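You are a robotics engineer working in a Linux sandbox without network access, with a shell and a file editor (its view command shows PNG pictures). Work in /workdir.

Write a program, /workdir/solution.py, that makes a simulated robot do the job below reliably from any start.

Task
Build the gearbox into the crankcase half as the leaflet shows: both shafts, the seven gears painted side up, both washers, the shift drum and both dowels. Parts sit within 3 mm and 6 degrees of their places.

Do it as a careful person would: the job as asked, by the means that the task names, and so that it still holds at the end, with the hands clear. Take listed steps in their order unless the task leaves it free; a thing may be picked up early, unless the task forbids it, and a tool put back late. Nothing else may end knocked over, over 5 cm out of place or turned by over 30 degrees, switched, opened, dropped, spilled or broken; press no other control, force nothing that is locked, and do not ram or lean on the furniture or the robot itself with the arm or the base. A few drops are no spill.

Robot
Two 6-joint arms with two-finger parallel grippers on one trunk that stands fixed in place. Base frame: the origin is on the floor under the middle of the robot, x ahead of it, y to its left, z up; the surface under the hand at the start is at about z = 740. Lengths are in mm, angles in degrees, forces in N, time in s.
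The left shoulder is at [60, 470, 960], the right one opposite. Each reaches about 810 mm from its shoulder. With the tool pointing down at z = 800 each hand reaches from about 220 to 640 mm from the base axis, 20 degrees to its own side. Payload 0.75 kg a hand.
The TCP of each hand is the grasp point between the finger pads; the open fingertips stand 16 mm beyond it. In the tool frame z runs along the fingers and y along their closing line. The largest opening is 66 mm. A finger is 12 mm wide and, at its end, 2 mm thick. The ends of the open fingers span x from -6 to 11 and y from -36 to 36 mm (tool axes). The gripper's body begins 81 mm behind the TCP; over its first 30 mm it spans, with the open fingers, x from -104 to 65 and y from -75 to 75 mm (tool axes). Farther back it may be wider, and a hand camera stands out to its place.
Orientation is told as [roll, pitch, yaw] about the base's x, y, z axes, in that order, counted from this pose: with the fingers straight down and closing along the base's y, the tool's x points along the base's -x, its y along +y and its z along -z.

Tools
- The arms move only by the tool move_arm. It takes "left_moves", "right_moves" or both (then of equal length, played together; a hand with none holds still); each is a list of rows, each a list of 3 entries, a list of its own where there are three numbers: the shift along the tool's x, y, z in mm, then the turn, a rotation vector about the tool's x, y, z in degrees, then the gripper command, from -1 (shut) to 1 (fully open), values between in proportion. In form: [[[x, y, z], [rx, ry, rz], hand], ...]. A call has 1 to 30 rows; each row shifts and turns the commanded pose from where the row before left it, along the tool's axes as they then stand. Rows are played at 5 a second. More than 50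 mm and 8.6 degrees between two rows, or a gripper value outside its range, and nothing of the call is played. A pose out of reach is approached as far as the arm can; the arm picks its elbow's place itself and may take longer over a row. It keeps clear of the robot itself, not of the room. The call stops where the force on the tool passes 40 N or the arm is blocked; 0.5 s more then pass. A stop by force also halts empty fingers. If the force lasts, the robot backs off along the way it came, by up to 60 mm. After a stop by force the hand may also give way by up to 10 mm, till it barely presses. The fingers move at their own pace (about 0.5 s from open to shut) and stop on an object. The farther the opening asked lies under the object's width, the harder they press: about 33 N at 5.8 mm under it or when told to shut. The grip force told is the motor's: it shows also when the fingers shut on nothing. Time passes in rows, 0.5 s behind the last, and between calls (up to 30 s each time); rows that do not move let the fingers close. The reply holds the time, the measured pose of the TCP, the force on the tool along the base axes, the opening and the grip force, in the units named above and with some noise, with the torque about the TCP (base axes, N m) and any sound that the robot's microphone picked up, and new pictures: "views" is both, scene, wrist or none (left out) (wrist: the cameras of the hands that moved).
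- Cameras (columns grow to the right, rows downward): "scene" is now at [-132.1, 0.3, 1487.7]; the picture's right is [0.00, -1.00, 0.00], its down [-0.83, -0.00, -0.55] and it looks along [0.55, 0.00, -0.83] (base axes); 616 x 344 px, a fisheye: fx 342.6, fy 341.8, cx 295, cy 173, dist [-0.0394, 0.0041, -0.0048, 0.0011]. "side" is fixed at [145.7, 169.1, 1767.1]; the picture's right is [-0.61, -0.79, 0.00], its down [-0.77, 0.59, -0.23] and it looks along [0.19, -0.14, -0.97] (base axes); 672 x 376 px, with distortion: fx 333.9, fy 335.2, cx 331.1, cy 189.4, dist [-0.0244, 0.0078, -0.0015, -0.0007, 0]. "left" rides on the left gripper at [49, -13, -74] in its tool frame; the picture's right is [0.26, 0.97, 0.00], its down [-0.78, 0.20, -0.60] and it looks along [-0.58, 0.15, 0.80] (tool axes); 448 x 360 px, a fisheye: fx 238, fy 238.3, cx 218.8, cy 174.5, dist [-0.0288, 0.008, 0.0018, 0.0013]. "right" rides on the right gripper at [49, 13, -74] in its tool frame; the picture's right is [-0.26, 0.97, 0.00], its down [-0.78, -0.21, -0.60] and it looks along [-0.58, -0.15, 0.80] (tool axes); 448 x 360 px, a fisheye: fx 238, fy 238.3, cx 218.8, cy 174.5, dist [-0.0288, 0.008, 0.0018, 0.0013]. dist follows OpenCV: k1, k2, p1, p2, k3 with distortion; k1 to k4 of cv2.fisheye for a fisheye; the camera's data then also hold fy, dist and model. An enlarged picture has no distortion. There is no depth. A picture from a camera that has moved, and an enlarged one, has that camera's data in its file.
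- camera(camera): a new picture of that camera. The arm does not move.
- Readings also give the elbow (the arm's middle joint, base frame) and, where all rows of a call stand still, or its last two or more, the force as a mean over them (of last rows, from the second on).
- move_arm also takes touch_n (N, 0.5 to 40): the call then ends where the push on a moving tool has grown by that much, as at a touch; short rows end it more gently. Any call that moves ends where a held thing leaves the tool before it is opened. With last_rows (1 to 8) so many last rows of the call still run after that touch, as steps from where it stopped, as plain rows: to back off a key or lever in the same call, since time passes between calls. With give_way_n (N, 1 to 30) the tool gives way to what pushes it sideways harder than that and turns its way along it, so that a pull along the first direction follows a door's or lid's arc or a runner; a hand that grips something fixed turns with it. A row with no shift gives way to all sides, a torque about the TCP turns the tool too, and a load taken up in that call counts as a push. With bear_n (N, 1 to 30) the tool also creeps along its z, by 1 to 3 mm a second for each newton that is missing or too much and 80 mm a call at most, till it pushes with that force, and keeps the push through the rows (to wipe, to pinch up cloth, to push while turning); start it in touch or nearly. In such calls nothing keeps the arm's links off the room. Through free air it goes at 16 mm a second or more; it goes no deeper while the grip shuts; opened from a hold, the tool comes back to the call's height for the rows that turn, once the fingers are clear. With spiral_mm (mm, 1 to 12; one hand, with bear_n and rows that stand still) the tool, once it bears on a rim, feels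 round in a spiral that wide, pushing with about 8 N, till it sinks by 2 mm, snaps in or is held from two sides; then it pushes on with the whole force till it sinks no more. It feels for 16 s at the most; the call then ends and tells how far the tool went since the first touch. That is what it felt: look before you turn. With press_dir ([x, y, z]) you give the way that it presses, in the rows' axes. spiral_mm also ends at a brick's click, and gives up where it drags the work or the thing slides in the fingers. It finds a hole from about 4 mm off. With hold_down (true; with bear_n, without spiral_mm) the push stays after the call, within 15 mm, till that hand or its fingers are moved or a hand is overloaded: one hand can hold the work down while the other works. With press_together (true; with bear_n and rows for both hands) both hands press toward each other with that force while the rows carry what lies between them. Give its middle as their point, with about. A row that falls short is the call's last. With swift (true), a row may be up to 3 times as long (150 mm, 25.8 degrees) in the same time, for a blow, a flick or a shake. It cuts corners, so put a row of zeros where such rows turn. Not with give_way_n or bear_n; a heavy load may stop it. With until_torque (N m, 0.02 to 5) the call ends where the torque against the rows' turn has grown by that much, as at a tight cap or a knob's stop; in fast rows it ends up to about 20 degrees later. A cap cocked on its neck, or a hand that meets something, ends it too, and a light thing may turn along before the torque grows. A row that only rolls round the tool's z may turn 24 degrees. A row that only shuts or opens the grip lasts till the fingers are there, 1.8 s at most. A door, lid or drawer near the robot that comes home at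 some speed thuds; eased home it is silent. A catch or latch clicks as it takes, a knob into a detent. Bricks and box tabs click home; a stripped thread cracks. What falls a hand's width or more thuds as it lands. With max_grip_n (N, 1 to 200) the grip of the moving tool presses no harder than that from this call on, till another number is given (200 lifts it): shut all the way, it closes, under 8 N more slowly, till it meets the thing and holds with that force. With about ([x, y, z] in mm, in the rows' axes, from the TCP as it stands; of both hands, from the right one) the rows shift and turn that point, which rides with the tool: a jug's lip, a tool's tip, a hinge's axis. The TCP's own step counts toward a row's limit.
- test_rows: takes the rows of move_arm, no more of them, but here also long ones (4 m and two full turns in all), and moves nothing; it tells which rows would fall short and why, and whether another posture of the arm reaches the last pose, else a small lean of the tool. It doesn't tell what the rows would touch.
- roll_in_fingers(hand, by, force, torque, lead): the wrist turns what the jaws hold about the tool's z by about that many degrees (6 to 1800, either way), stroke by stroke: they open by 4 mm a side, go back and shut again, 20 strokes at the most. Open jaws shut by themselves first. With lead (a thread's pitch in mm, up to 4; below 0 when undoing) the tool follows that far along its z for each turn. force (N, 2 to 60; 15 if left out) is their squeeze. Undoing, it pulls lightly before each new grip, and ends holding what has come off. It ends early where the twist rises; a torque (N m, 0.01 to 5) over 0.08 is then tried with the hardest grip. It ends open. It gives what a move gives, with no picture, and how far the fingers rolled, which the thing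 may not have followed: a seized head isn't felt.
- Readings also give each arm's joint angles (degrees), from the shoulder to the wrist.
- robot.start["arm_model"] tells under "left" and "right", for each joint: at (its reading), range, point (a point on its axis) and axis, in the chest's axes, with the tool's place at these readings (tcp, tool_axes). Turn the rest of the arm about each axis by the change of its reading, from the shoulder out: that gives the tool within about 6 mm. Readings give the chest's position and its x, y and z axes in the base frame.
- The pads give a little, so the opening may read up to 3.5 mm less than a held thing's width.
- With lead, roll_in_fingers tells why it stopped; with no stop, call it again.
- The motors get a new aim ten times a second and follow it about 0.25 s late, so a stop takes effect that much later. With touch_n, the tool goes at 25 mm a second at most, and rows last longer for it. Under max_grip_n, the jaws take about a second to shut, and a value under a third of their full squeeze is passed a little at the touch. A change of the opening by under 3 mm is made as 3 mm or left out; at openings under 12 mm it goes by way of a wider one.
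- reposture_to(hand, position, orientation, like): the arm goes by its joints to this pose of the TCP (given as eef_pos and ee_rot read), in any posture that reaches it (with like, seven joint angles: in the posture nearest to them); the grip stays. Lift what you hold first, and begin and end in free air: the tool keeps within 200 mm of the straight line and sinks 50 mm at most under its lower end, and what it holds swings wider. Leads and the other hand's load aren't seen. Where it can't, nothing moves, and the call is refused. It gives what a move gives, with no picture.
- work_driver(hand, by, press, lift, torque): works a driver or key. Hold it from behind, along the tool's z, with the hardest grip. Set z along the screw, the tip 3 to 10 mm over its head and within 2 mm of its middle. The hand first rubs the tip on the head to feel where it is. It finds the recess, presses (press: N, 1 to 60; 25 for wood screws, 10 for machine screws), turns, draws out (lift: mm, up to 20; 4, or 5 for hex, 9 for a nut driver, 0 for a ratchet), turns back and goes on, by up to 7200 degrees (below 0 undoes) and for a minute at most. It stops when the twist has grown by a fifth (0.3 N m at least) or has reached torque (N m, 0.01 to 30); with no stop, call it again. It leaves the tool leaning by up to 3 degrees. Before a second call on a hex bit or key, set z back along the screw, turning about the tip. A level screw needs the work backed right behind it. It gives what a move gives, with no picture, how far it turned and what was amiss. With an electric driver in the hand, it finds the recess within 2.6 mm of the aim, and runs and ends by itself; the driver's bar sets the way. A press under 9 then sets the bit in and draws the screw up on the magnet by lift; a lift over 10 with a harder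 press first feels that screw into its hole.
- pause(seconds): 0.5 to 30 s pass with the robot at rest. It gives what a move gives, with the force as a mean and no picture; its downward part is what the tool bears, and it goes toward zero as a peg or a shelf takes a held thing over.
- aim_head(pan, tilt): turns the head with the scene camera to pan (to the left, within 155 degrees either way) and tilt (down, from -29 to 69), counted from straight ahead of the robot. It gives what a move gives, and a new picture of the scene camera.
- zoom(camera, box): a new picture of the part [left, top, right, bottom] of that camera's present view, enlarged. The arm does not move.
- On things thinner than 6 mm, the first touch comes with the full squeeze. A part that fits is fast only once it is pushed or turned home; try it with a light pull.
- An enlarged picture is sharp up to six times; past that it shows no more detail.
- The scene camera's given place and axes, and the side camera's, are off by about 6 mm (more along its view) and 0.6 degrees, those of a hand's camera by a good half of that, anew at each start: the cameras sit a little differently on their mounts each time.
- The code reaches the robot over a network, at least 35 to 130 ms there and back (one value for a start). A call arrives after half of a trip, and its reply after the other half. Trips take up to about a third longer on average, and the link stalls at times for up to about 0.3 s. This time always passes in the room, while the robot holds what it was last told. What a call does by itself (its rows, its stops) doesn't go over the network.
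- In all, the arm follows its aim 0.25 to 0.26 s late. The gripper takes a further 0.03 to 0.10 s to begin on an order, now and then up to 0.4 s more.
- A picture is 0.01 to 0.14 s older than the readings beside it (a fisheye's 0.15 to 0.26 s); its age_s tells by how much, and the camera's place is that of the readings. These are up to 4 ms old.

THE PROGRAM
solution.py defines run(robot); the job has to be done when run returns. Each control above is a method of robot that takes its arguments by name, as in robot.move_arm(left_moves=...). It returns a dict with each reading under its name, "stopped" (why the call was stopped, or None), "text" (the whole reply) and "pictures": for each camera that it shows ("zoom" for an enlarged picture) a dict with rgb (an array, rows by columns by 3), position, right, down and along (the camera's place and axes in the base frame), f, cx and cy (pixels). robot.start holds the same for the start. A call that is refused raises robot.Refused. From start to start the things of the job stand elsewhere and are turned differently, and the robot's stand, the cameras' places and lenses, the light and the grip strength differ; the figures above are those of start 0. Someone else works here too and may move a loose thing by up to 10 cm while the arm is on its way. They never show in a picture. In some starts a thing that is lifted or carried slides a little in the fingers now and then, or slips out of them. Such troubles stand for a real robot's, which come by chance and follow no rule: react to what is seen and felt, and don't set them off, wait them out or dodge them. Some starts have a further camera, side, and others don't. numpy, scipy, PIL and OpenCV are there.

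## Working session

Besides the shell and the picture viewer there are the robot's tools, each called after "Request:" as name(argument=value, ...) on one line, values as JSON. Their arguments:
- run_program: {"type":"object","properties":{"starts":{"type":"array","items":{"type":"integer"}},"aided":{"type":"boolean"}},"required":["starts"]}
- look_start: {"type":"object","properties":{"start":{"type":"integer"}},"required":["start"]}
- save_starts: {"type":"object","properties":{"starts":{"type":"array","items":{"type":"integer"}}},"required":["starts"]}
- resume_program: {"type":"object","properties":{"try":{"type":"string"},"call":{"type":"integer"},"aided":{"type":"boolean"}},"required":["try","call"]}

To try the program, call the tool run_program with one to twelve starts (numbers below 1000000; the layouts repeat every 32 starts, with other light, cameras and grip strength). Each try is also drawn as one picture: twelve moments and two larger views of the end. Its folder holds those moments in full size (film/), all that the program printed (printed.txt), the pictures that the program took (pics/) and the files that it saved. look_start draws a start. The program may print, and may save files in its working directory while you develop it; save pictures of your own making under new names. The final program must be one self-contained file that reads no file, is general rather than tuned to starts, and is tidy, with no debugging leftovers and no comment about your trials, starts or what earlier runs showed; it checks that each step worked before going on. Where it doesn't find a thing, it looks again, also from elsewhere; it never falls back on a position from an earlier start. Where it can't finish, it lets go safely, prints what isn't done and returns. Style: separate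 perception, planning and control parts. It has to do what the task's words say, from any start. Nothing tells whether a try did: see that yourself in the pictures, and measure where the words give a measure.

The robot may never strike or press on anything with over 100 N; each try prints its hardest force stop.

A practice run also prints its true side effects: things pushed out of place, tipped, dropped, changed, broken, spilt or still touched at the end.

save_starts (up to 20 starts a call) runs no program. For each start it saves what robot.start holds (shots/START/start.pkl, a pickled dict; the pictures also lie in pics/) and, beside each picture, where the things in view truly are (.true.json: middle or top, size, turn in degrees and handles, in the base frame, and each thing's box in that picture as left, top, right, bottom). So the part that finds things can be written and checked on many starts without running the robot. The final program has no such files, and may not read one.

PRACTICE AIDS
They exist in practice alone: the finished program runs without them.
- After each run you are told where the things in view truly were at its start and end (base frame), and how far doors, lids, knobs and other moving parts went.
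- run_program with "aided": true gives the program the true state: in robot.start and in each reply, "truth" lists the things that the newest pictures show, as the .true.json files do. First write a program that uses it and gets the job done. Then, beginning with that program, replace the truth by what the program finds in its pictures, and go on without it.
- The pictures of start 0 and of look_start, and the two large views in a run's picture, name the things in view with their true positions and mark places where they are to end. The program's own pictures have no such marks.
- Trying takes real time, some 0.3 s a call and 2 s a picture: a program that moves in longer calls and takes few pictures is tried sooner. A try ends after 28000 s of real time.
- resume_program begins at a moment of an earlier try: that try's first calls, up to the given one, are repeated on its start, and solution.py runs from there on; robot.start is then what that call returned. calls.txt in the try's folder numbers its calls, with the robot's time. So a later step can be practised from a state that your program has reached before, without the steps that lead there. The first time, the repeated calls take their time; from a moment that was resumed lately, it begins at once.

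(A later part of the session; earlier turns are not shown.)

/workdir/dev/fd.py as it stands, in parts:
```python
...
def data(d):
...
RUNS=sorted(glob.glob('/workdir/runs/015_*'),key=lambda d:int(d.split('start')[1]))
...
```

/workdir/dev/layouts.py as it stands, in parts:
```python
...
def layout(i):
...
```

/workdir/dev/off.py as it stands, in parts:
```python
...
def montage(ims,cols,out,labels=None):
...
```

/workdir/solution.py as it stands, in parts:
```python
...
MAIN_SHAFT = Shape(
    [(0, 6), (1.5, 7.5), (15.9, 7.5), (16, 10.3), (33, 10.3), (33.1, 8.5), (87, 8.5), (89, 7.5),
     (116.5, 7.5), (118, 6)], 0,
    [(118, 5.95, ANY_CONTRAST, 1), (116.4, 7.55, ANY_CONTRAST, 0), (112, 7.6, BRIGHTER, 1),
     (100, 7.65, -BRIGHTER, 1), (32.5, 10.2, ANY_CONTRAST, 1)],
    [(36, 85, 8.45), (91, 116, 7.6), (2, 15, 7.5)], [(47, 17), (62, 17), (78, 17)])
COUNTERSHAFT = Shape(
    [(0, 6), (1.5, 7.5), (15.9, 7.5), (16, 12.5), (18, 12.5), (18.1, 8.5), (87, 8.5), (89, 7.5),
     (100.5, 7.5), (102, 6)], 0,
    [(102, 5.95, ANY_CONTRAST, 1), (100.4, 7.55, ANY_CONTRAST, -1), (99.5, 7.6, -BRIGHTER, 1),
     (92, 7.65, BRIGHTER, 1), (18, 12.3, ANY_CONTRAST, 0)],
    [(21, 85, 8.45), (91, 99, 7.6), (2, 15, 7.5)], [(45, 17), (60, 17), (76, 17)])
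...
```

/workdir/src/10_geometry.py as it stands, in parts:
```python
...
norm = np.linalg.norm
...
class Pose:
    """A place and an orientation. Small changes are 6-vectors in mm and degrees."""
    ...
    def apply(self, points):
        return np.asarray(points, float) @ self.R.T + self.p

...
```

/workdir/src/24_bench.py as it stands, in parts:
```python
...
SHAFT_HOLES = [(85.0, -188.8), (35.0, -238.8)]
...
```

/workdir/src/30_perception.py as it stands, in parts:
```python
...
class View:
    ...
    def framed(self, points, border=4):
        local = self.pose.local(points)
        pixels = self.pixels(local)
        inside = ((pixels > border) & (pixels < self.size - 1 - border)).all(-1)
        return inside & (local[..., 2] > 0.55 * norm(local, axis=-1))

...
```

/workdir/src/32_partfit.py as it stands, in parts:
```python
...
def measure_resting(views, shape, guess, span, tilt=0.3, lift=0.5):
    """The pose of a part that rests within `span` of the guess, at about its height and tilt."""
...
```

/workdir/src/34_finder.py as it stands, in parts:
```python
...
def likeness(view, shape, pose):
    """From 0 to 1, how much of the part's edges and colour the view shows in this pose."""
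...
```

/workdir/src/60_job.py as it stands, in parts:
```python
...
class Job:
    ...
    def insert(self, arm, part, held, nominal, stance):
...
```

```bash
cd /workdir && cat dev/exp5.py dev/exp5b.py dev/exp9.py; cat dev/fd.py dev/f4.py dev/layouts.py dev/off.py dev/fits.py; ls runs | tail -30
```

```text
def show(part, view, pose):
    REC.note('fit', part.name, view.pose.p, view.pose.R, pose.p, pose.R, view.project(visible_edges(part.shape, view, pose).points))
def true_poses(job, truth):
    T = {t['name']: np.array(t['centre']) for t in truth}
    O = T['main shaft'] * [1,1,0] + [-85.0, 188.8, 0]
    left = list(truth)
    for part in job.parts:
        key = {'gear': part.name.replace(' gear', ' marked gear'), 'washer': 'thrust washer', 'dowel': 'case dowel'}.get(part.name.split()[-1], part.name)
        c = [t for t in left if t['name'] == key]
        if not c: trace('no truth', part.name); continue
        t = max(c, key=lambda t: t['centre'][1]); left.remove(t)
        part.pose = Pose([*(np.array(t['centre']) - O)[:2], t['foot_top_z'][0]])
    return O
_follow = Arm.follow
def follow(s, postures, *a, **k):
    try: _follow(s, postures, *a, **k)
    finally: trace('    move', len(postures), s.tool.p, 'miss', s.model.tool(postures[-1]).p - s.tool.p, 'F', s.force, 'lead', s.command - s.q)
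Arm.follow = follow
def main(robot):
    job = Job(robot); truth = robot.start['truth']; job.set_up()
    truth = list({(t['name'], tuple(t['centre'])): t for t in list(truth) + list(robot.truth)}.values())
    true_poses(job, truth)
    job.bench.fill(rectangle(165, 420, -300, 160), 850); job.bench.fill(rectangle(230, 420, -300, 160), 1000)
    for p in job.parts[9:11]: p.seat.p[2] = 766 + (18 if 'counter' in p.name else 33)
    for part in [p for n in ONLY for p in job.parts if p.name == n and p.pose is not None]:
        try:
            arm, nominal, width, pick, seat = job.plan(part); job.use(arm)
            held = job.pick(arm, part, pick)
            job.insert(arm, part, held, nominal, seat)
        except Trouble as e:
            trace('TROUBLE', e); print(part.name, e)
            if isinstance(e, Halted): return
            arm.grip(OPEN)
    job.use(None)
ONLY = ['left dowel', 'right dowel', 'shift drum', 'countershaft', "countershaft's washer", 'main shaft', "main shaft's washer"]
LOOKOUTS = [(-140, 200), (70, 225), (135, 20), (-150, -20), (-130, -250), (110, -240)]
def main(robot):
    job = Job(robot); ALL = list(robot.start['truth']); job.set_up(); ALL += robot.truth
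    REC.note('scene', job.scene.pose.p, job.scene.pose.R, job.arms['left'].model.stated_foot.p, job.arms['left'].model.stated_foot.R)
    for x in (-213, -10):
        for y in (-360, -141, 79):
            box = box_round(job.scene, grid([x, x + 205], [y, y + 219], [740, 790]), 40)
            robot.zoom(camera='scene', box=box); REC.note('tile', x, y); ALL += robot.truth
    truth = list({(t['name'], tuple(t['centre'])): t for t in ALL}.values())
    true_poses(job, truth)
    for x in range(135, 420, 5): job.bench.fill(rectangle(x, x + 6, -300, 290), min(1005, 750 + 2 * (x - 135)))
    for xy in LOOKOUTS:
        target = np.array([*xy, 745.0])
        (cost, q), arm = min(((lookout(a.model, job.relief(), target, 270), a) for a in job.arms.values()), key=lambda o: o[0][0])
        if q is None: continue
        job.use(arm)
        cost, q = lookout(arm.model, job.relief(), target, 270)
        job.travel(arm, q); view = job.look(arm); ALL += robot.truth
        REC.note('view', xy, view.pose.p, view.pose.R, arm.tool.p, arm.tool.R, arm.width); trace('lookout', xy, cost)
        pts = target + grid([-100, 100], [-120, 120], [0]); 
        close = arm.picture(box_round(view, pts, 40)); ALL += robot.truth
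        REC.note('view', xy, close.pose.p, close.pose.R, arm.tool.p, arm.tool.R, arm.width)
    truth = list({(t['name'], tuple(t['centre'])): t for t in ALL}.values())
    REC.note('truth', truth)
    O = true_poses(job, truth)
    d = [t for t in truth if t['name'] == 'shift drum'][0]
    if d['tilt'] > 5:
        target = np.array(d['centre']) - O; arm = job.arms['right']; job.use(arm)
        for seed in range(4):
            qs = list(viewpoints(arm.model, job.relief(), target, 190, seed))
            if not qs: continue
            job.travel(arm, qs[0][0]); view = job.look(arm)
            close = arm.picture(box_round(view, target + grid([-40, 40], [-40, 40], [0]), 40))
            REC.note('drum', target, close.pose.p, close.pose.R, arm.tool.p, arm.tool.R, arm.width)
"""finder data"""
import sys; sys.path.insert(0,'/workdir/dev')
from off import *
import time
exec(source())
def trace(*a): pass
def data(d):
    log,notes=load(d)
    sc=[n for n in notes if n[1]=='scene'][0]
    cam=Pose(sc[2],sc[3]); base=Pose(sc[4],sc[5])@Pose(-shoulder('left'))
    bench=Relief.of_bench(base)
    truth=[n for n in notes if n[1]=='truth'][0][2]
    T={t['name']:np.array(t['centre']) for t in truth}; O=T['main shaft']*[1,1,0]+[-85,188.8,0]
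    for t in truth: t['b']=np.array(t['centre'])-O
    i=[k for k,l in enumerate(log) if l[0]=='aim_head'][0]
    B=white_balance(View(picture(log,i),cam)); scene=View(picture(log,i),cam,B,[bench])
    HB={}
    for n in notes:
        if n[1]=='view' and log[n[0]][1]['camera'] not in HB:
            b=white_balance(View(picture(log,n[0]),Pose(n[3],n[4]),1,[Fingers(Pose(n[5],n[6]),n[7])]))
            if (b!=1).any(): HB[log[n[0]][1]['camera']]=b
    tiles=[View(picture(log,n[0]),cam,B,[bench]) for n in notes if n[1]=='tile']
    hands=[View(picture(log,n[0]),Pose(n[3],n[4]),HB.get(log[n[0]][1]['camera'],1),[Fingers(Pose(n[5],n[6]),n[7]),bench]) for n in notes if n[1]=='view']
    drums=[View(picture(log,n[0]),Pose(n[3],n[4]),HB.get(log[n[0]][1]['camera'],1),[Fingers(Pose(n[5],n[6]),n[7]),bench]) for n in notes if n[1]=='drum']
    return dict(bench=bench,truth=truth,scene=scene,tiles=tiles,hands=hands,drums=drums,base=base)
RUNS=sorted(glob.glob('/workdir/runs/015_*'),key=lambda d:int(d.split('start')[1]))
NAMES={**{c+' marked gear':GEARS[c] for c in GEARS},'thrust washer':WASHER,'case dowel':DOWEL,'shift drum':DRUM}

def draw(v,shape,pose,label,S=220):
    m=pose.apply(shape.middle); c=v.project(m); r=(max(shape.length/2,shape.radius)+10)*v.scale(m)*1.1
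    M=np.array([[S/2/r,0,S/2-c[0]*S/2/r],[0,S/2/r,S/2-c[1]*S/2/r]])
    im=np.clip(cv2.warpAffine(v.rgb,M,(S,S),flags=cv2.INTER_CUBIC),0,255).astype(np.uint8)
    for x,y in v.project(visible_edges(shape,v,pose).points)@M[:,:2].T+M[:,2]: im[int(np.clip(round(y),0,S-1)),int(np.clip(round(x),0,S-1))]=(255,0,255)
    cv2.putText(im,label,(3,14),0,0.5,(255,255,0),1); return im
exec(open('/workdir/dev/fd.py').read())
src=sys.argv[1]; pat=sys.argv[2]; LIM=0.55
from multiprocessing import Pool
def one(d):
    D=data(d); lines=[]; ims=[]; parts=[]
    views=D['tiles'] if src=='t' else D['hands'][1::2] if src=='h' else D['hands'][::2] if src=='p' else D['drums']
    if not views: return '',[]
    D['bench'].add_leaflet(find_leaflet(D['scene']).pose)
    for t in D['truth']:
        if 'shaft' in t['name'] or 'gear' in t['name'] and 'leaf' not in t['name']:
            p=Part('',NAMES.get(t['name'],MAIN_SHAFT if 'main' in t['name'] else COUNTERSHAFT),(0,0),0,0); p.pose=Pose([*t['b'][:2],t['foot_top_z'][0]]); parts.append(p)
    for name,shape in NAMES.items():
        if not re.search(pat,name): continue
        relief=D['bench'].with_parts(parts if 'gear' not in name else parts[:2])
        for v in views: v.blockers=[b for b in v.blockers if isinstance(b,Fingers)]+[relief]+parts[:2]
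        t0=time.time()
        def places(sp):
            P=grid(np.arange(-213,200,sp),np.arange(-360,298,sp),[0]); return P[(relief.height(P,-2)<762)&(relief.height(P,2)==D['bench'].height(P,2))]
        TT=[t for t in D['truth'] if t['name']==name]
        err=lambda s:min((norm(t['b']-s.pose.apply(shape.middle)),k) for k,t in enumerate(TT))
        for vs in ([views] if src=='t' else [[v] for v in views] if src=='d' else [views]):
            out=[(s,v) for turns in [UPRIGHT]+(unusual_turns(shape) if shape in(WASHER,DRUM) else []) for v in vs for s in sightings([v],relief,shape,turns,places)]
            out.sort(key=lambda o:-o[0].merit); txt=''
            for k,t in enumerate(TT):
                g=next((o for o in out if err(o[0])[1]==k and err(o[0])[0]<8),None)
                if not g: txt+=' -'; continue
                tl=angle_between(g[0].pose.axis,UP); e=err(g[0])[0]
                txt+=f" {g[0].merit:.2f}"+(f"[e{e:.0f} {tl:.0f}:{t['tilt']}]" if t['tilt'] or tl>2 or e>3 else '')
                if g[0].merit<LIM or src=='d': ims.append(draw(g[1],shape,g[0].pose,f"{d.split('start')[1]} {g[0].merit:.2f}"))
            for s,v in [o for o in out if err(o[0])[0]>=8][:1]:
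                txt+=f' x{s.merit:.2f}'
                if s.merit>0.42: ims.append(draw(v,shape,s.pose,f"{d.split('start')[1]} x{s.merit:.2f}"))
            lines.append(f"{name[:3] if 'gear' in name else name.split()[-1]}({time.time()-t0:.0f}s)"+txt)
    return d.split('start')[1]+': '+' | '.join(lines),ims
with Pool(2) as P:
    A=[]
    for l,ims in P.imap(one,RUNS):
        if l: print(l)
        A+=ims
if A: montage(A[:40],8,'a.png')
exec(open('/workdir/dev/fd.py').read())
def layout(i):
    T={}
    for f in glob.glob(f'/workdir/shots/{i}/pics/*.true.json'):
        for t in json.load(open(f))['things']: T[(t['name'],tuple(t['centre']))]=t
    if os.path.isdir(f'/workdir/runs/015_start{i}'):
        T={(t['name'],tuple(t['centre'])):t for t in [n for n in load(f'/workdir/runs/015_start{i}')[1] if n[1]=='truth'][0][2]}
    T=list(T.values()); N={t['name']:np.array(t['centre']) for t in T}
    O=N['main shaft']*[1,1,0]+[-85,188.8,0] if 'main shaft' in N else N['countershaft']*[1,1,0]+[-35,238.8,0]
    base=Pose(-O); bench=Relief.of_bench(base)
    lf=([t for t in T if 'leaflet' in t['name']]+[dict(yaw=-90,centre=O+[265,0,0])])[0]; R=about_z(lf['yaw']+90); bench.add_leaflet(Pose((np.array(lf['centre'])-O-R@[93,0,0])*[1,1,0],R))
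    parts=gearbox(); left=list(T)
    for part in parts:
        key={'gear':part.name.replace(' gear',' marked gear'),'washer':'thrust washer','dowel':'case dowel'}.get(part.name.split()[-1],part.name)
        c=[t for t in left if t['name']==key]
        if not c: continue
        t=max(c,key=lambda t:t['centre'][1]); left.remove(t); m=np.array(t['centre'])-O
        if t['tilt']<3: part.pose=Pose([*m[:2],t['foot_top_z'][0]])
        else:
            opts=[R for R in leanings([t['tilt']],10) if lowered(bench,part.shape,R,m[None])[1][0]]
            R=min(opts,key=lambda R:abs(lowered(bench,part.shape,R,m[None])[0][0,2]+R[2]@part.shape.middle-m[2])) if opts else about_y(t['tilt'])
            if part.shape is DRUM: R={4:about_z(-90),12:about_z(-7),25:about_z(200),14:about_z(90)}[i]@about_y(t['tilt'])
            part.pose=Pose(m-R@part.shape.middle,R)
    models=[ArmModel(h,base,Pose([49,-13*SIDES[h],-74])) for h in SIDES]
    return O,bench,parts,models
"""offline helpers"""
import glob,pickle,os,re,sys,json
import numpy as np, cv2
np.set_printoptions(linewidth=200,suppress=True,precision=2)
def source(pat='src/*.py'): return ''.join(open(f).read() for f in sorted(glob.glob('/workdir/'+pat)))
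class Pic(dict):
    def __missing__(s,k):
        if k=='rgb': return cv2.imread(s['file'])[:,:,::-1].copy()
        raise KeyError(k)
def load(run):
    d=glob.glob(f'/workdir/runs/{run}*')[0] if not os.path.isdir(run) else run
    log,notes=pickle.load(open(d+'/log.pkl','rb'))
    files={}
    for f in sorted(glob.glob(d+'/pics/*.png'),key=lambda f:int(os.path.basename(f).split('_')[0])):
        files.setdefault(os.path.basename(f)[:-4].split('_')[1],[]).append(f)
    for n,k,r in log:
        for name in list(r.get('pictures',{})):
            r['pictures'][name]=Pic(r['pictures'][name],file=files[name].pop(0) if files.get(name) else None)
    return log,notes
def picture(log,i): return list(log[i][2]['pictures'].values())[0]
def montage(ims,cols,out,labels=None):
    H=max(i.shape[0] for i in ims);W=max(i.shape[1] for i in ims); rows=(len(ims)+cols-1)//cols
    M=np.zeros((rows*H,cols*W,3),np.uint8)
    for k,i in enumerate(ims):
        i=np.ascontiguousarray(i)
        if labels is not None: cv2.putText(i,str(labels[k]),(3,14),0,0.5,(255,255,0),1)
        M[k//cols*H:k//cols*H+i.shape[0],k%cols*W:k%cols*W+i.shape[1]]=i
    cv2.imwrite('/workdir/view/'+out,M[:,:,::-1])
import sys; sys.path.insert(0,'/workdir/dev')
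from off import *
# usage: fits.py pattern run[:lo:hi] ...
pat=sys.argv[1]; ims=[];labs=[]
for spec in sys.argv[2:]:
    run,*rg=spec.split(':'); lo,hi=(int(rg[0]),int(rg[1])) if rg else (0,10**9)
    log,notes=load('/workdir/runs/'+run)
    for n in notes:
        if n[1]=='fit' and lo<=n[0]<=hi and re.search(pat,n[2]):
            p=picture(log,n[0]); im=p['rgb'].copy()
            s=320/max(im.shape[:2]); im=cv2.resize(im,None,fx=s,fy=s,interpolation=cv2.INTER_AREA)
            im=np.clip(im*(170/max(np.percentile(im.mean(2),97),90)),0,255).astype(np.uint8)
            for x,y in n[-1]: cv2.circle(im,(int(round((x+.5)*s-.5)),int(round((y+.5)*s-.5))),1,(255,0,255),-1)
            ims.append(im); labs.append(f'{run[9:]}:{n[0]} {n[2]}')
montage(ims[:24],6 if len(ims)>12 else 4,'fits.png',labs[:24]); print(len(ims))
007_start0
008_start0
009_start0
010_start0
011_start0
012_start0
012_start1
012_start32
013_start0
013_start18
013_start28
013_start6
014_start0
014_start20
014_start24
014_start30
014_start4
014_start8
015_start10
015_start11
015_start12
015_start13
015_start14
015_start16
015_start17
015_start2
015_start25
015_start26
015_start3
015_start4
```

View /workdir/start0/pics/000_scene.png

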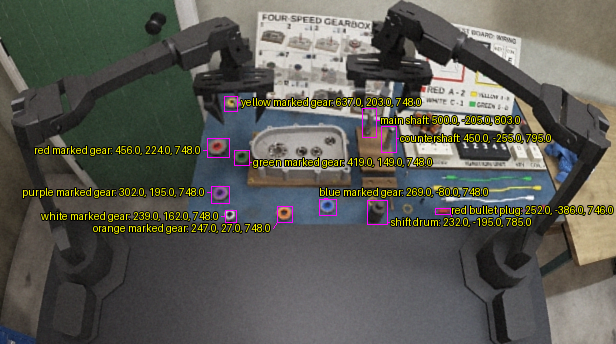

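```bash
cd /workdir && ls view | head -80; ls runs/001* runs/002* | head -40; cat > dev/s1.py <<'EOF'
exec(open('/workdir/dev/fd.py').read())
for d in RUNS:
    D=data(d); out=[]
    for hole in SHAFT_HOLES+[(-15.1,-188.8)]:
        for shape in (MAIN_SHAFT,COUNTERSHAFT):
            best=(0,)
            for v in D['tiles']:
                pose=Pose((*hole,744))
                if v.framed(pose.apply(shape.middle)[None])[0]:
                    f=measure_resting([v],shape,pose,3,tilt=1)
                    m=math.sqrt(f.share*likeness(v,shape,f.pose))
                    best=max(best,(round(m,2),round(f.share,2),round(norm(f.pose.p-pose.p),1)))
            out.append(best)
    print(d[-7:],*[tuple(float(x) for x in o) for o in out])
EOF
OMP_NUM_THREADS=1 python3 dev/s1.py
```

```text
a.png
b.png
c.png
fits.png
mont0.png
mont1.png
mont2.png
mont3.png
o0.png
o1.png
v0.png
v1.png
v2.png
v7.png
_start2 (0.81, 0.82, 1.8) (0.5, 0.53, 1.1) (0.3, 0.4, 0.5) (0.85, 0.82, 0.8) (0.0, 0.02, 5.3) (0.0, 0.03, 5.5)
_start3 (0.84, 0.84, 1.3) (0.56, 0.57, 1.8) (0.3, 0.43, 1.2) (0.83, 0.79, 0.9) (0.04, 0.11, 4.2) (0.0, 0.05, 3.6)
_start4 (0.85, 0.86, 1.6) (0.6, 0.59, 0.5) (0.35, 0.45, 2.4) (0.84, 0.81, 0.6) (0.0, 0.03, 4.9) (0.0, 0.06, 5.3)
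start10 (0.72, 0.81, 1.6) (0.44, 0.53, 0.5) (0.35, 0.44, 1.1) (0.88, 0.88, 0.8) (0.0, 0.03, 5.0) (0.0, 0.09, 4.7)
start11 (0.85, 0.87, 1.3) (0.58, 0.58, 0.1) (0.36, 0.41, 0.4) (0.86, 0.84, 0.7) (0.04, 0.12, 3.0) (0.02, 0.08, 4.5)
start12 (0.85, 0.86, 1.2) (0.61, 0.58, 2.6) (0.47, 0.44, 3.8) (0.85, 0.81, 0.7) (0.0, 0.06, 6.1) (0.0, 0.03, 5.0)
start13 (0.86, 0.87, 1.3) (0.6, 0.61, 0.9) (0.32, 0.41, 2.9) (0.85, 0.81, 0.4) (0.0, 0.04, 5.4) (0.0, 0.03, 4.8)
start14 (0.75, 0.78, 1.3) (0.5, 0.58, 2.8) (0.38, 0.4, 0.8) (0.82, 0.78, 0.7) (0.04, 0.12, 3.6) (0.02, 0.09, 4.9)
start16 (0.78, 0.79, 1.7) (0.41, 0.48, 0.6) (0.36, 0.43, 0.2) (0.86, 0.86, 0.8) (0.0, 0.03, 5.3) (0.0, 0.04, 5.2)
start17 (0.82, 0.82, 1.4) (0.49, 0.51, 2.8) (0.3, 0.4, 1.0) (0.85, 0.82, 0.6) (0.0, 0.06, 6.0) (0.0, 0.03, 5.2)
start25 (0.61, 0.78, 1.3) (0.35, 0.54, 2.0) (0.45, 0.67, 1.9) (0.87, 0.85, 0.6) (0.0, 0.02, 2.7) (0.0, 0.08, 4.5)
start26 (0.66, 0.81, 1.3) (0.45, 0.58, 2.7) (0.52, 0.7, 1.5) (0.87, 0.88, 0.7) (0.0, 0.02, 2.9) (0.0, 0.03, 4.4)ls: cannot access 'runs/001*': No such file or directory
ls: cannot access 'runs/002*': No such file or directory
```

```bash
cd /workdir && cat > dev/s2.py <<'EOF'
exec(open('/workdir/dev/layouts.py').read())
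for i in range(32):
    O,bench,parts,models=layout(i)
    print(i,O[:2],[ (p.name[:7],*np.round(p.pose.p).astype(int).tolist()) for p in parts[9:] if p.pose is not None])
EOF
OMP_NUM_THREADS=1 python3 dev/s2.py
```

```text
0 [415.  -16.2] [('counter', -133, -184, 747), ('main sh', -151, -277, 740), ('left do', -49, -290, 740), ('right d', -133, -320, 740), ('shift d', -183, -179, 740)]
1 [465.  -66.2] [('counter', -135, -139, 740), ('main sh', -171, -268, 740), ('left do', -182, 93, 740), ('right d', -65, -313, 740), ('shift d', 140, -273, 740)]
2 [465.   33.8] [('counter', -155, -158, 740), ('main sh', -128, -230, 747), ('left do', -172, -120, 740), ('right d', -136, -288, 740), ('shift d', -194, -317, 740)]
3 [465.  133.8] [('counter', -130, -187, 747), ('main sh', -182, -233, 740), ('left do', 120, 31, 740), ('right d', -194, -154, 740), ('shift d', -163, -21, 740)]
4 [465.  -66.2] [('counter', -144, -76, 740), ('main sh', -157, -276, 740), ('left do', -67, 180, 740), ('right d', 92, -272, 740), ('shift d', -69, -133, 767)]
5 [465.   33.8] [('counter', -129, -183, 747), ('main sh', -151, -253, 740), ('left do', -170, 83, 740), ('right d', -174, 12, 740), ('shift d', -98, -308, 740)]
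6 [465.   33.8] [('counter', -130, -167, 740), ('main sh', -177, -249, 740), ('left do', -177, -33, 740), ('right d', -107, -297, 740), ('shift d', -180, -171, 740)]
7 [465.   33.8] [('counter', -160, -185, 744), ('main sh', -131, -253, 740), ('left do', -174, -80, 740), ('right d', -115, -85, 740), ('shift d', -171, -125, 740)]
8 [ 515.  -116.2] [('counter', -141, -104, 740), ('main sh', -152, -167, 740), ('left do', -153, -10, 740), ('right d', -54, -241, 740), ('shift d', -141, -314, 740)]
9 [465.   33.8] [('counter', -155, -167, 740), ('main sh', -155, -220, 744), ('left do', 121, -135, 740), ('right d', 156, -254, 740), ('shift d', -75, -298, 740)]
10 [465.  -66.2] [('counter', -128, -143, 740), ('main sh', -133, -234, 747), ('left do', 121, -59, 740), ('right d', -170, -245, 740), ('shift d', -98, -296, 740)]
11 [ 415.  -116.2] [('counter', -131, -162, 740), ('main sh', -151, -240, 745), ('left do', 125, 42, 740), ('right d', 130, 4, 740), ('shift d', -113, 48, 740)]
12 [465.   33.8] [('counter', -145, -164, 740), ('main sh', -81, -304, 740), ('left do', -128, -119, 740), ('right d', 136, -273, 740), ('shift d', 103, -100, 757)]
13 [465.   33.8] [('counter', -168, -181, 744), ('main sh', -153, -258, 740), ('left do', -163, -99, 740), ('right d', -97, -294, 740), ('shift d', 15, -290, 740)]
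14 [ 415.  -116.2] [('counter', -151, -162, 740), ('main sh', -86, -305, 740), ('left do', -118, 74, 740), ('right d', -143, -273, 740), ('shift d', -13, -155, 743)]
15 [ 465.  -116.2] [('counter', -130, -181, 747), ('main sh', -138, -239, 746), ('left do', 151, -221, 740), ('right d', -167, -292, 740), ('shift d', -83, -304, 740)]
16 [465.  -66.2] [('counter', -165, -185, 744), ('main sh', -118, -278, 740), ('left do', -182, -69, 740), ('right d', 100, -135, 740), ('shift d', -115, -91, 740)]
17 [465.   33.8] [('counter', -122, -164, 740), ('main sh', -139, -283, 740), ('left do', -181, 10, 740), ('right d', 115, -100, 740), ('shift d', -186, -217, 740)]
18 [465.  -16.2] [('counter', -144, -143, 740), ('main sh', -126, -277, 740), ('left do', -126, -52, 740), ('right d', -187, -308, 740), ('shift d', -167, -151, 740)]
19 [465.  -16.2] [('counter', -129, -185, 747), ('main sh', -154, -242, 744), ('left do', -158, -47, 740), ('right d', 178, -252, 740), ('shift d', -46, -318, 740)]
20 [465.   33.8] [('counter', -174, -149, 740), ('main sh', -140, -275, 740), ('left do', -183, -259, 740), ('right d', -91, -318, 740), ('shift d', 114, -292, 740)]
21 [515.  -66.2] [('counter', -153, -183, 744), ('main sh', -142, -232, 747), ('left do', 70, -289, 740), ('right d', -103, -321, 740), ('shift d', -155, -120, 740)]
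22 [515.  -66.2] [('counter', -151, -143, 740), ('main sh', -152, -229, 745), ('left do', -76, 205, 740), ('right d', -74, -287, 740), ('shift d', -144, -310, 740)]
23 [ 465.  -166.2] [('counter', -173, -190, 740), ('main sh', -133, -234, 747), ('left do', -151, 2, 740), ('right d', -123, -63, 740), ('shift d', -117, -223, 740)]
24 [415.  -16.2] [('counter', -152, -97, 740), ('main sh', -181, -196, 740), ('left do', -145, -141, 740), ('right d', -62, -352, 740), ('shift d', -141, 95, 740)]
25 [515.  -66.2] [('counter', -166, -183, 744), ('main sh', -181, -237, 740), ('left do', -112, -107, 740), ('right d', -149, -287, 740), ('shift d', -111, 13, 757)]
26 [565.  -66.2] [('counter', -127, -144, 740), ('main sh', -55, -294, 740), ('left do', -196, 91, 740), ('right d', -136, -106, 740), ('shift d', -189, -218, 740)]
27 [415.   83.8] [('counter', -159, -134, 740), ('main sh', -149, -227, 745), ('left do', -141, 50, 740), ('right d', -44, -289, 740), ('shift d', -118, -309, 740)]
28 [415.   33.8] [('counter', -171, -165, 740), ('main sh', -170, -249, 740), ('left do', -128, 49, 740), ('right d', 141, 39, 740), ('shift d', -107, -108, 740)]
29 [465.   33.8] [('counter', -162, -131, 740), ('main sh', -134, -191, 745), ('left do', 124, -14, 740), ('right d', -143, -87, 740), ('shift d', -116, -300, 740)]
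30 [465.  -66.2] [('counter', -153, -108, 740), ('main sh', -161, -261, 740), ('left do', -112, 42, 740), ('right d', -132, -325, 740), ('shift d', -185, -166, 740)]
31 [465.   33.8] [('counter', -140, -163, 740), ('main sh', -157, -236, 744), ('left do', -9, -154, 740), ('right d', -165, -292, 740), ('shift d', -97, -303, 740)]
```

```bash
cd /workdir && ls runs | head -12; ls runs/$(ls runs | head -1)/pics | head -30; ls runs/$(ls runs | sed -n 2p)/pics | head -30
```

```text
003_start0
004_start0
005_start0
005_start32
006_start0
007_start0
008_start0
009_start0
010_start0
011_start0
012_start0
012_start1
000_left.json
000_left.png
000_right.json
000_right.png
000_scene.json
000_scene.png
000_side.json
000_side.png
003_scene.json
003_scene.png
004_zoom.json
004_zoom.png
005_zoom.json
005_zoom.png
006_zoom.json
006_zoom.png
007_zoom.json
007_zoom.png
008_zoom.json
008_zoom.png
009_zoom.json
009_zoom.png
010_zoom.json
010_zoom.png
011_right.json
011_right.png
012_right.json
012_right.png
013_zoom.json
013_zoom.png
000_left.json
000_left.png
000_right.json
000_right.png
000_scene.json
000_scene.png
000_side.json
000_side.png
003_scene.json
003_scene.png
004_zoom.json
004_zoom.png
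005_zoom.json
005_zoom.png
006_zoom.json
006_zoom.png
007_zoom.json
007_zoom.png
012_right.json
012_right.png
013_zoom.json
013_zoom.png
014_zoom.json
014_zoom.png
015_zoom.json
015_zoom.png
016_zoom.json
016_zoom.png
019_right.json
019_right.png
```

```bash
cd /workdir && python3 - <<'EOF'
import sys; sys.path.insert(0,'dev')
from off import *
fs=sorted(glob.glob('runs/003_start0/pics/*zoom.png'))[:9]
montage([cv2.resize(cv2.imread(f)[:,:,::-1],None,fx=0.5,fy=0.5) for f in fs],3,'a.png',[os.path.basename(f) for f in fs])
EOF
```

```text
(no output)
```

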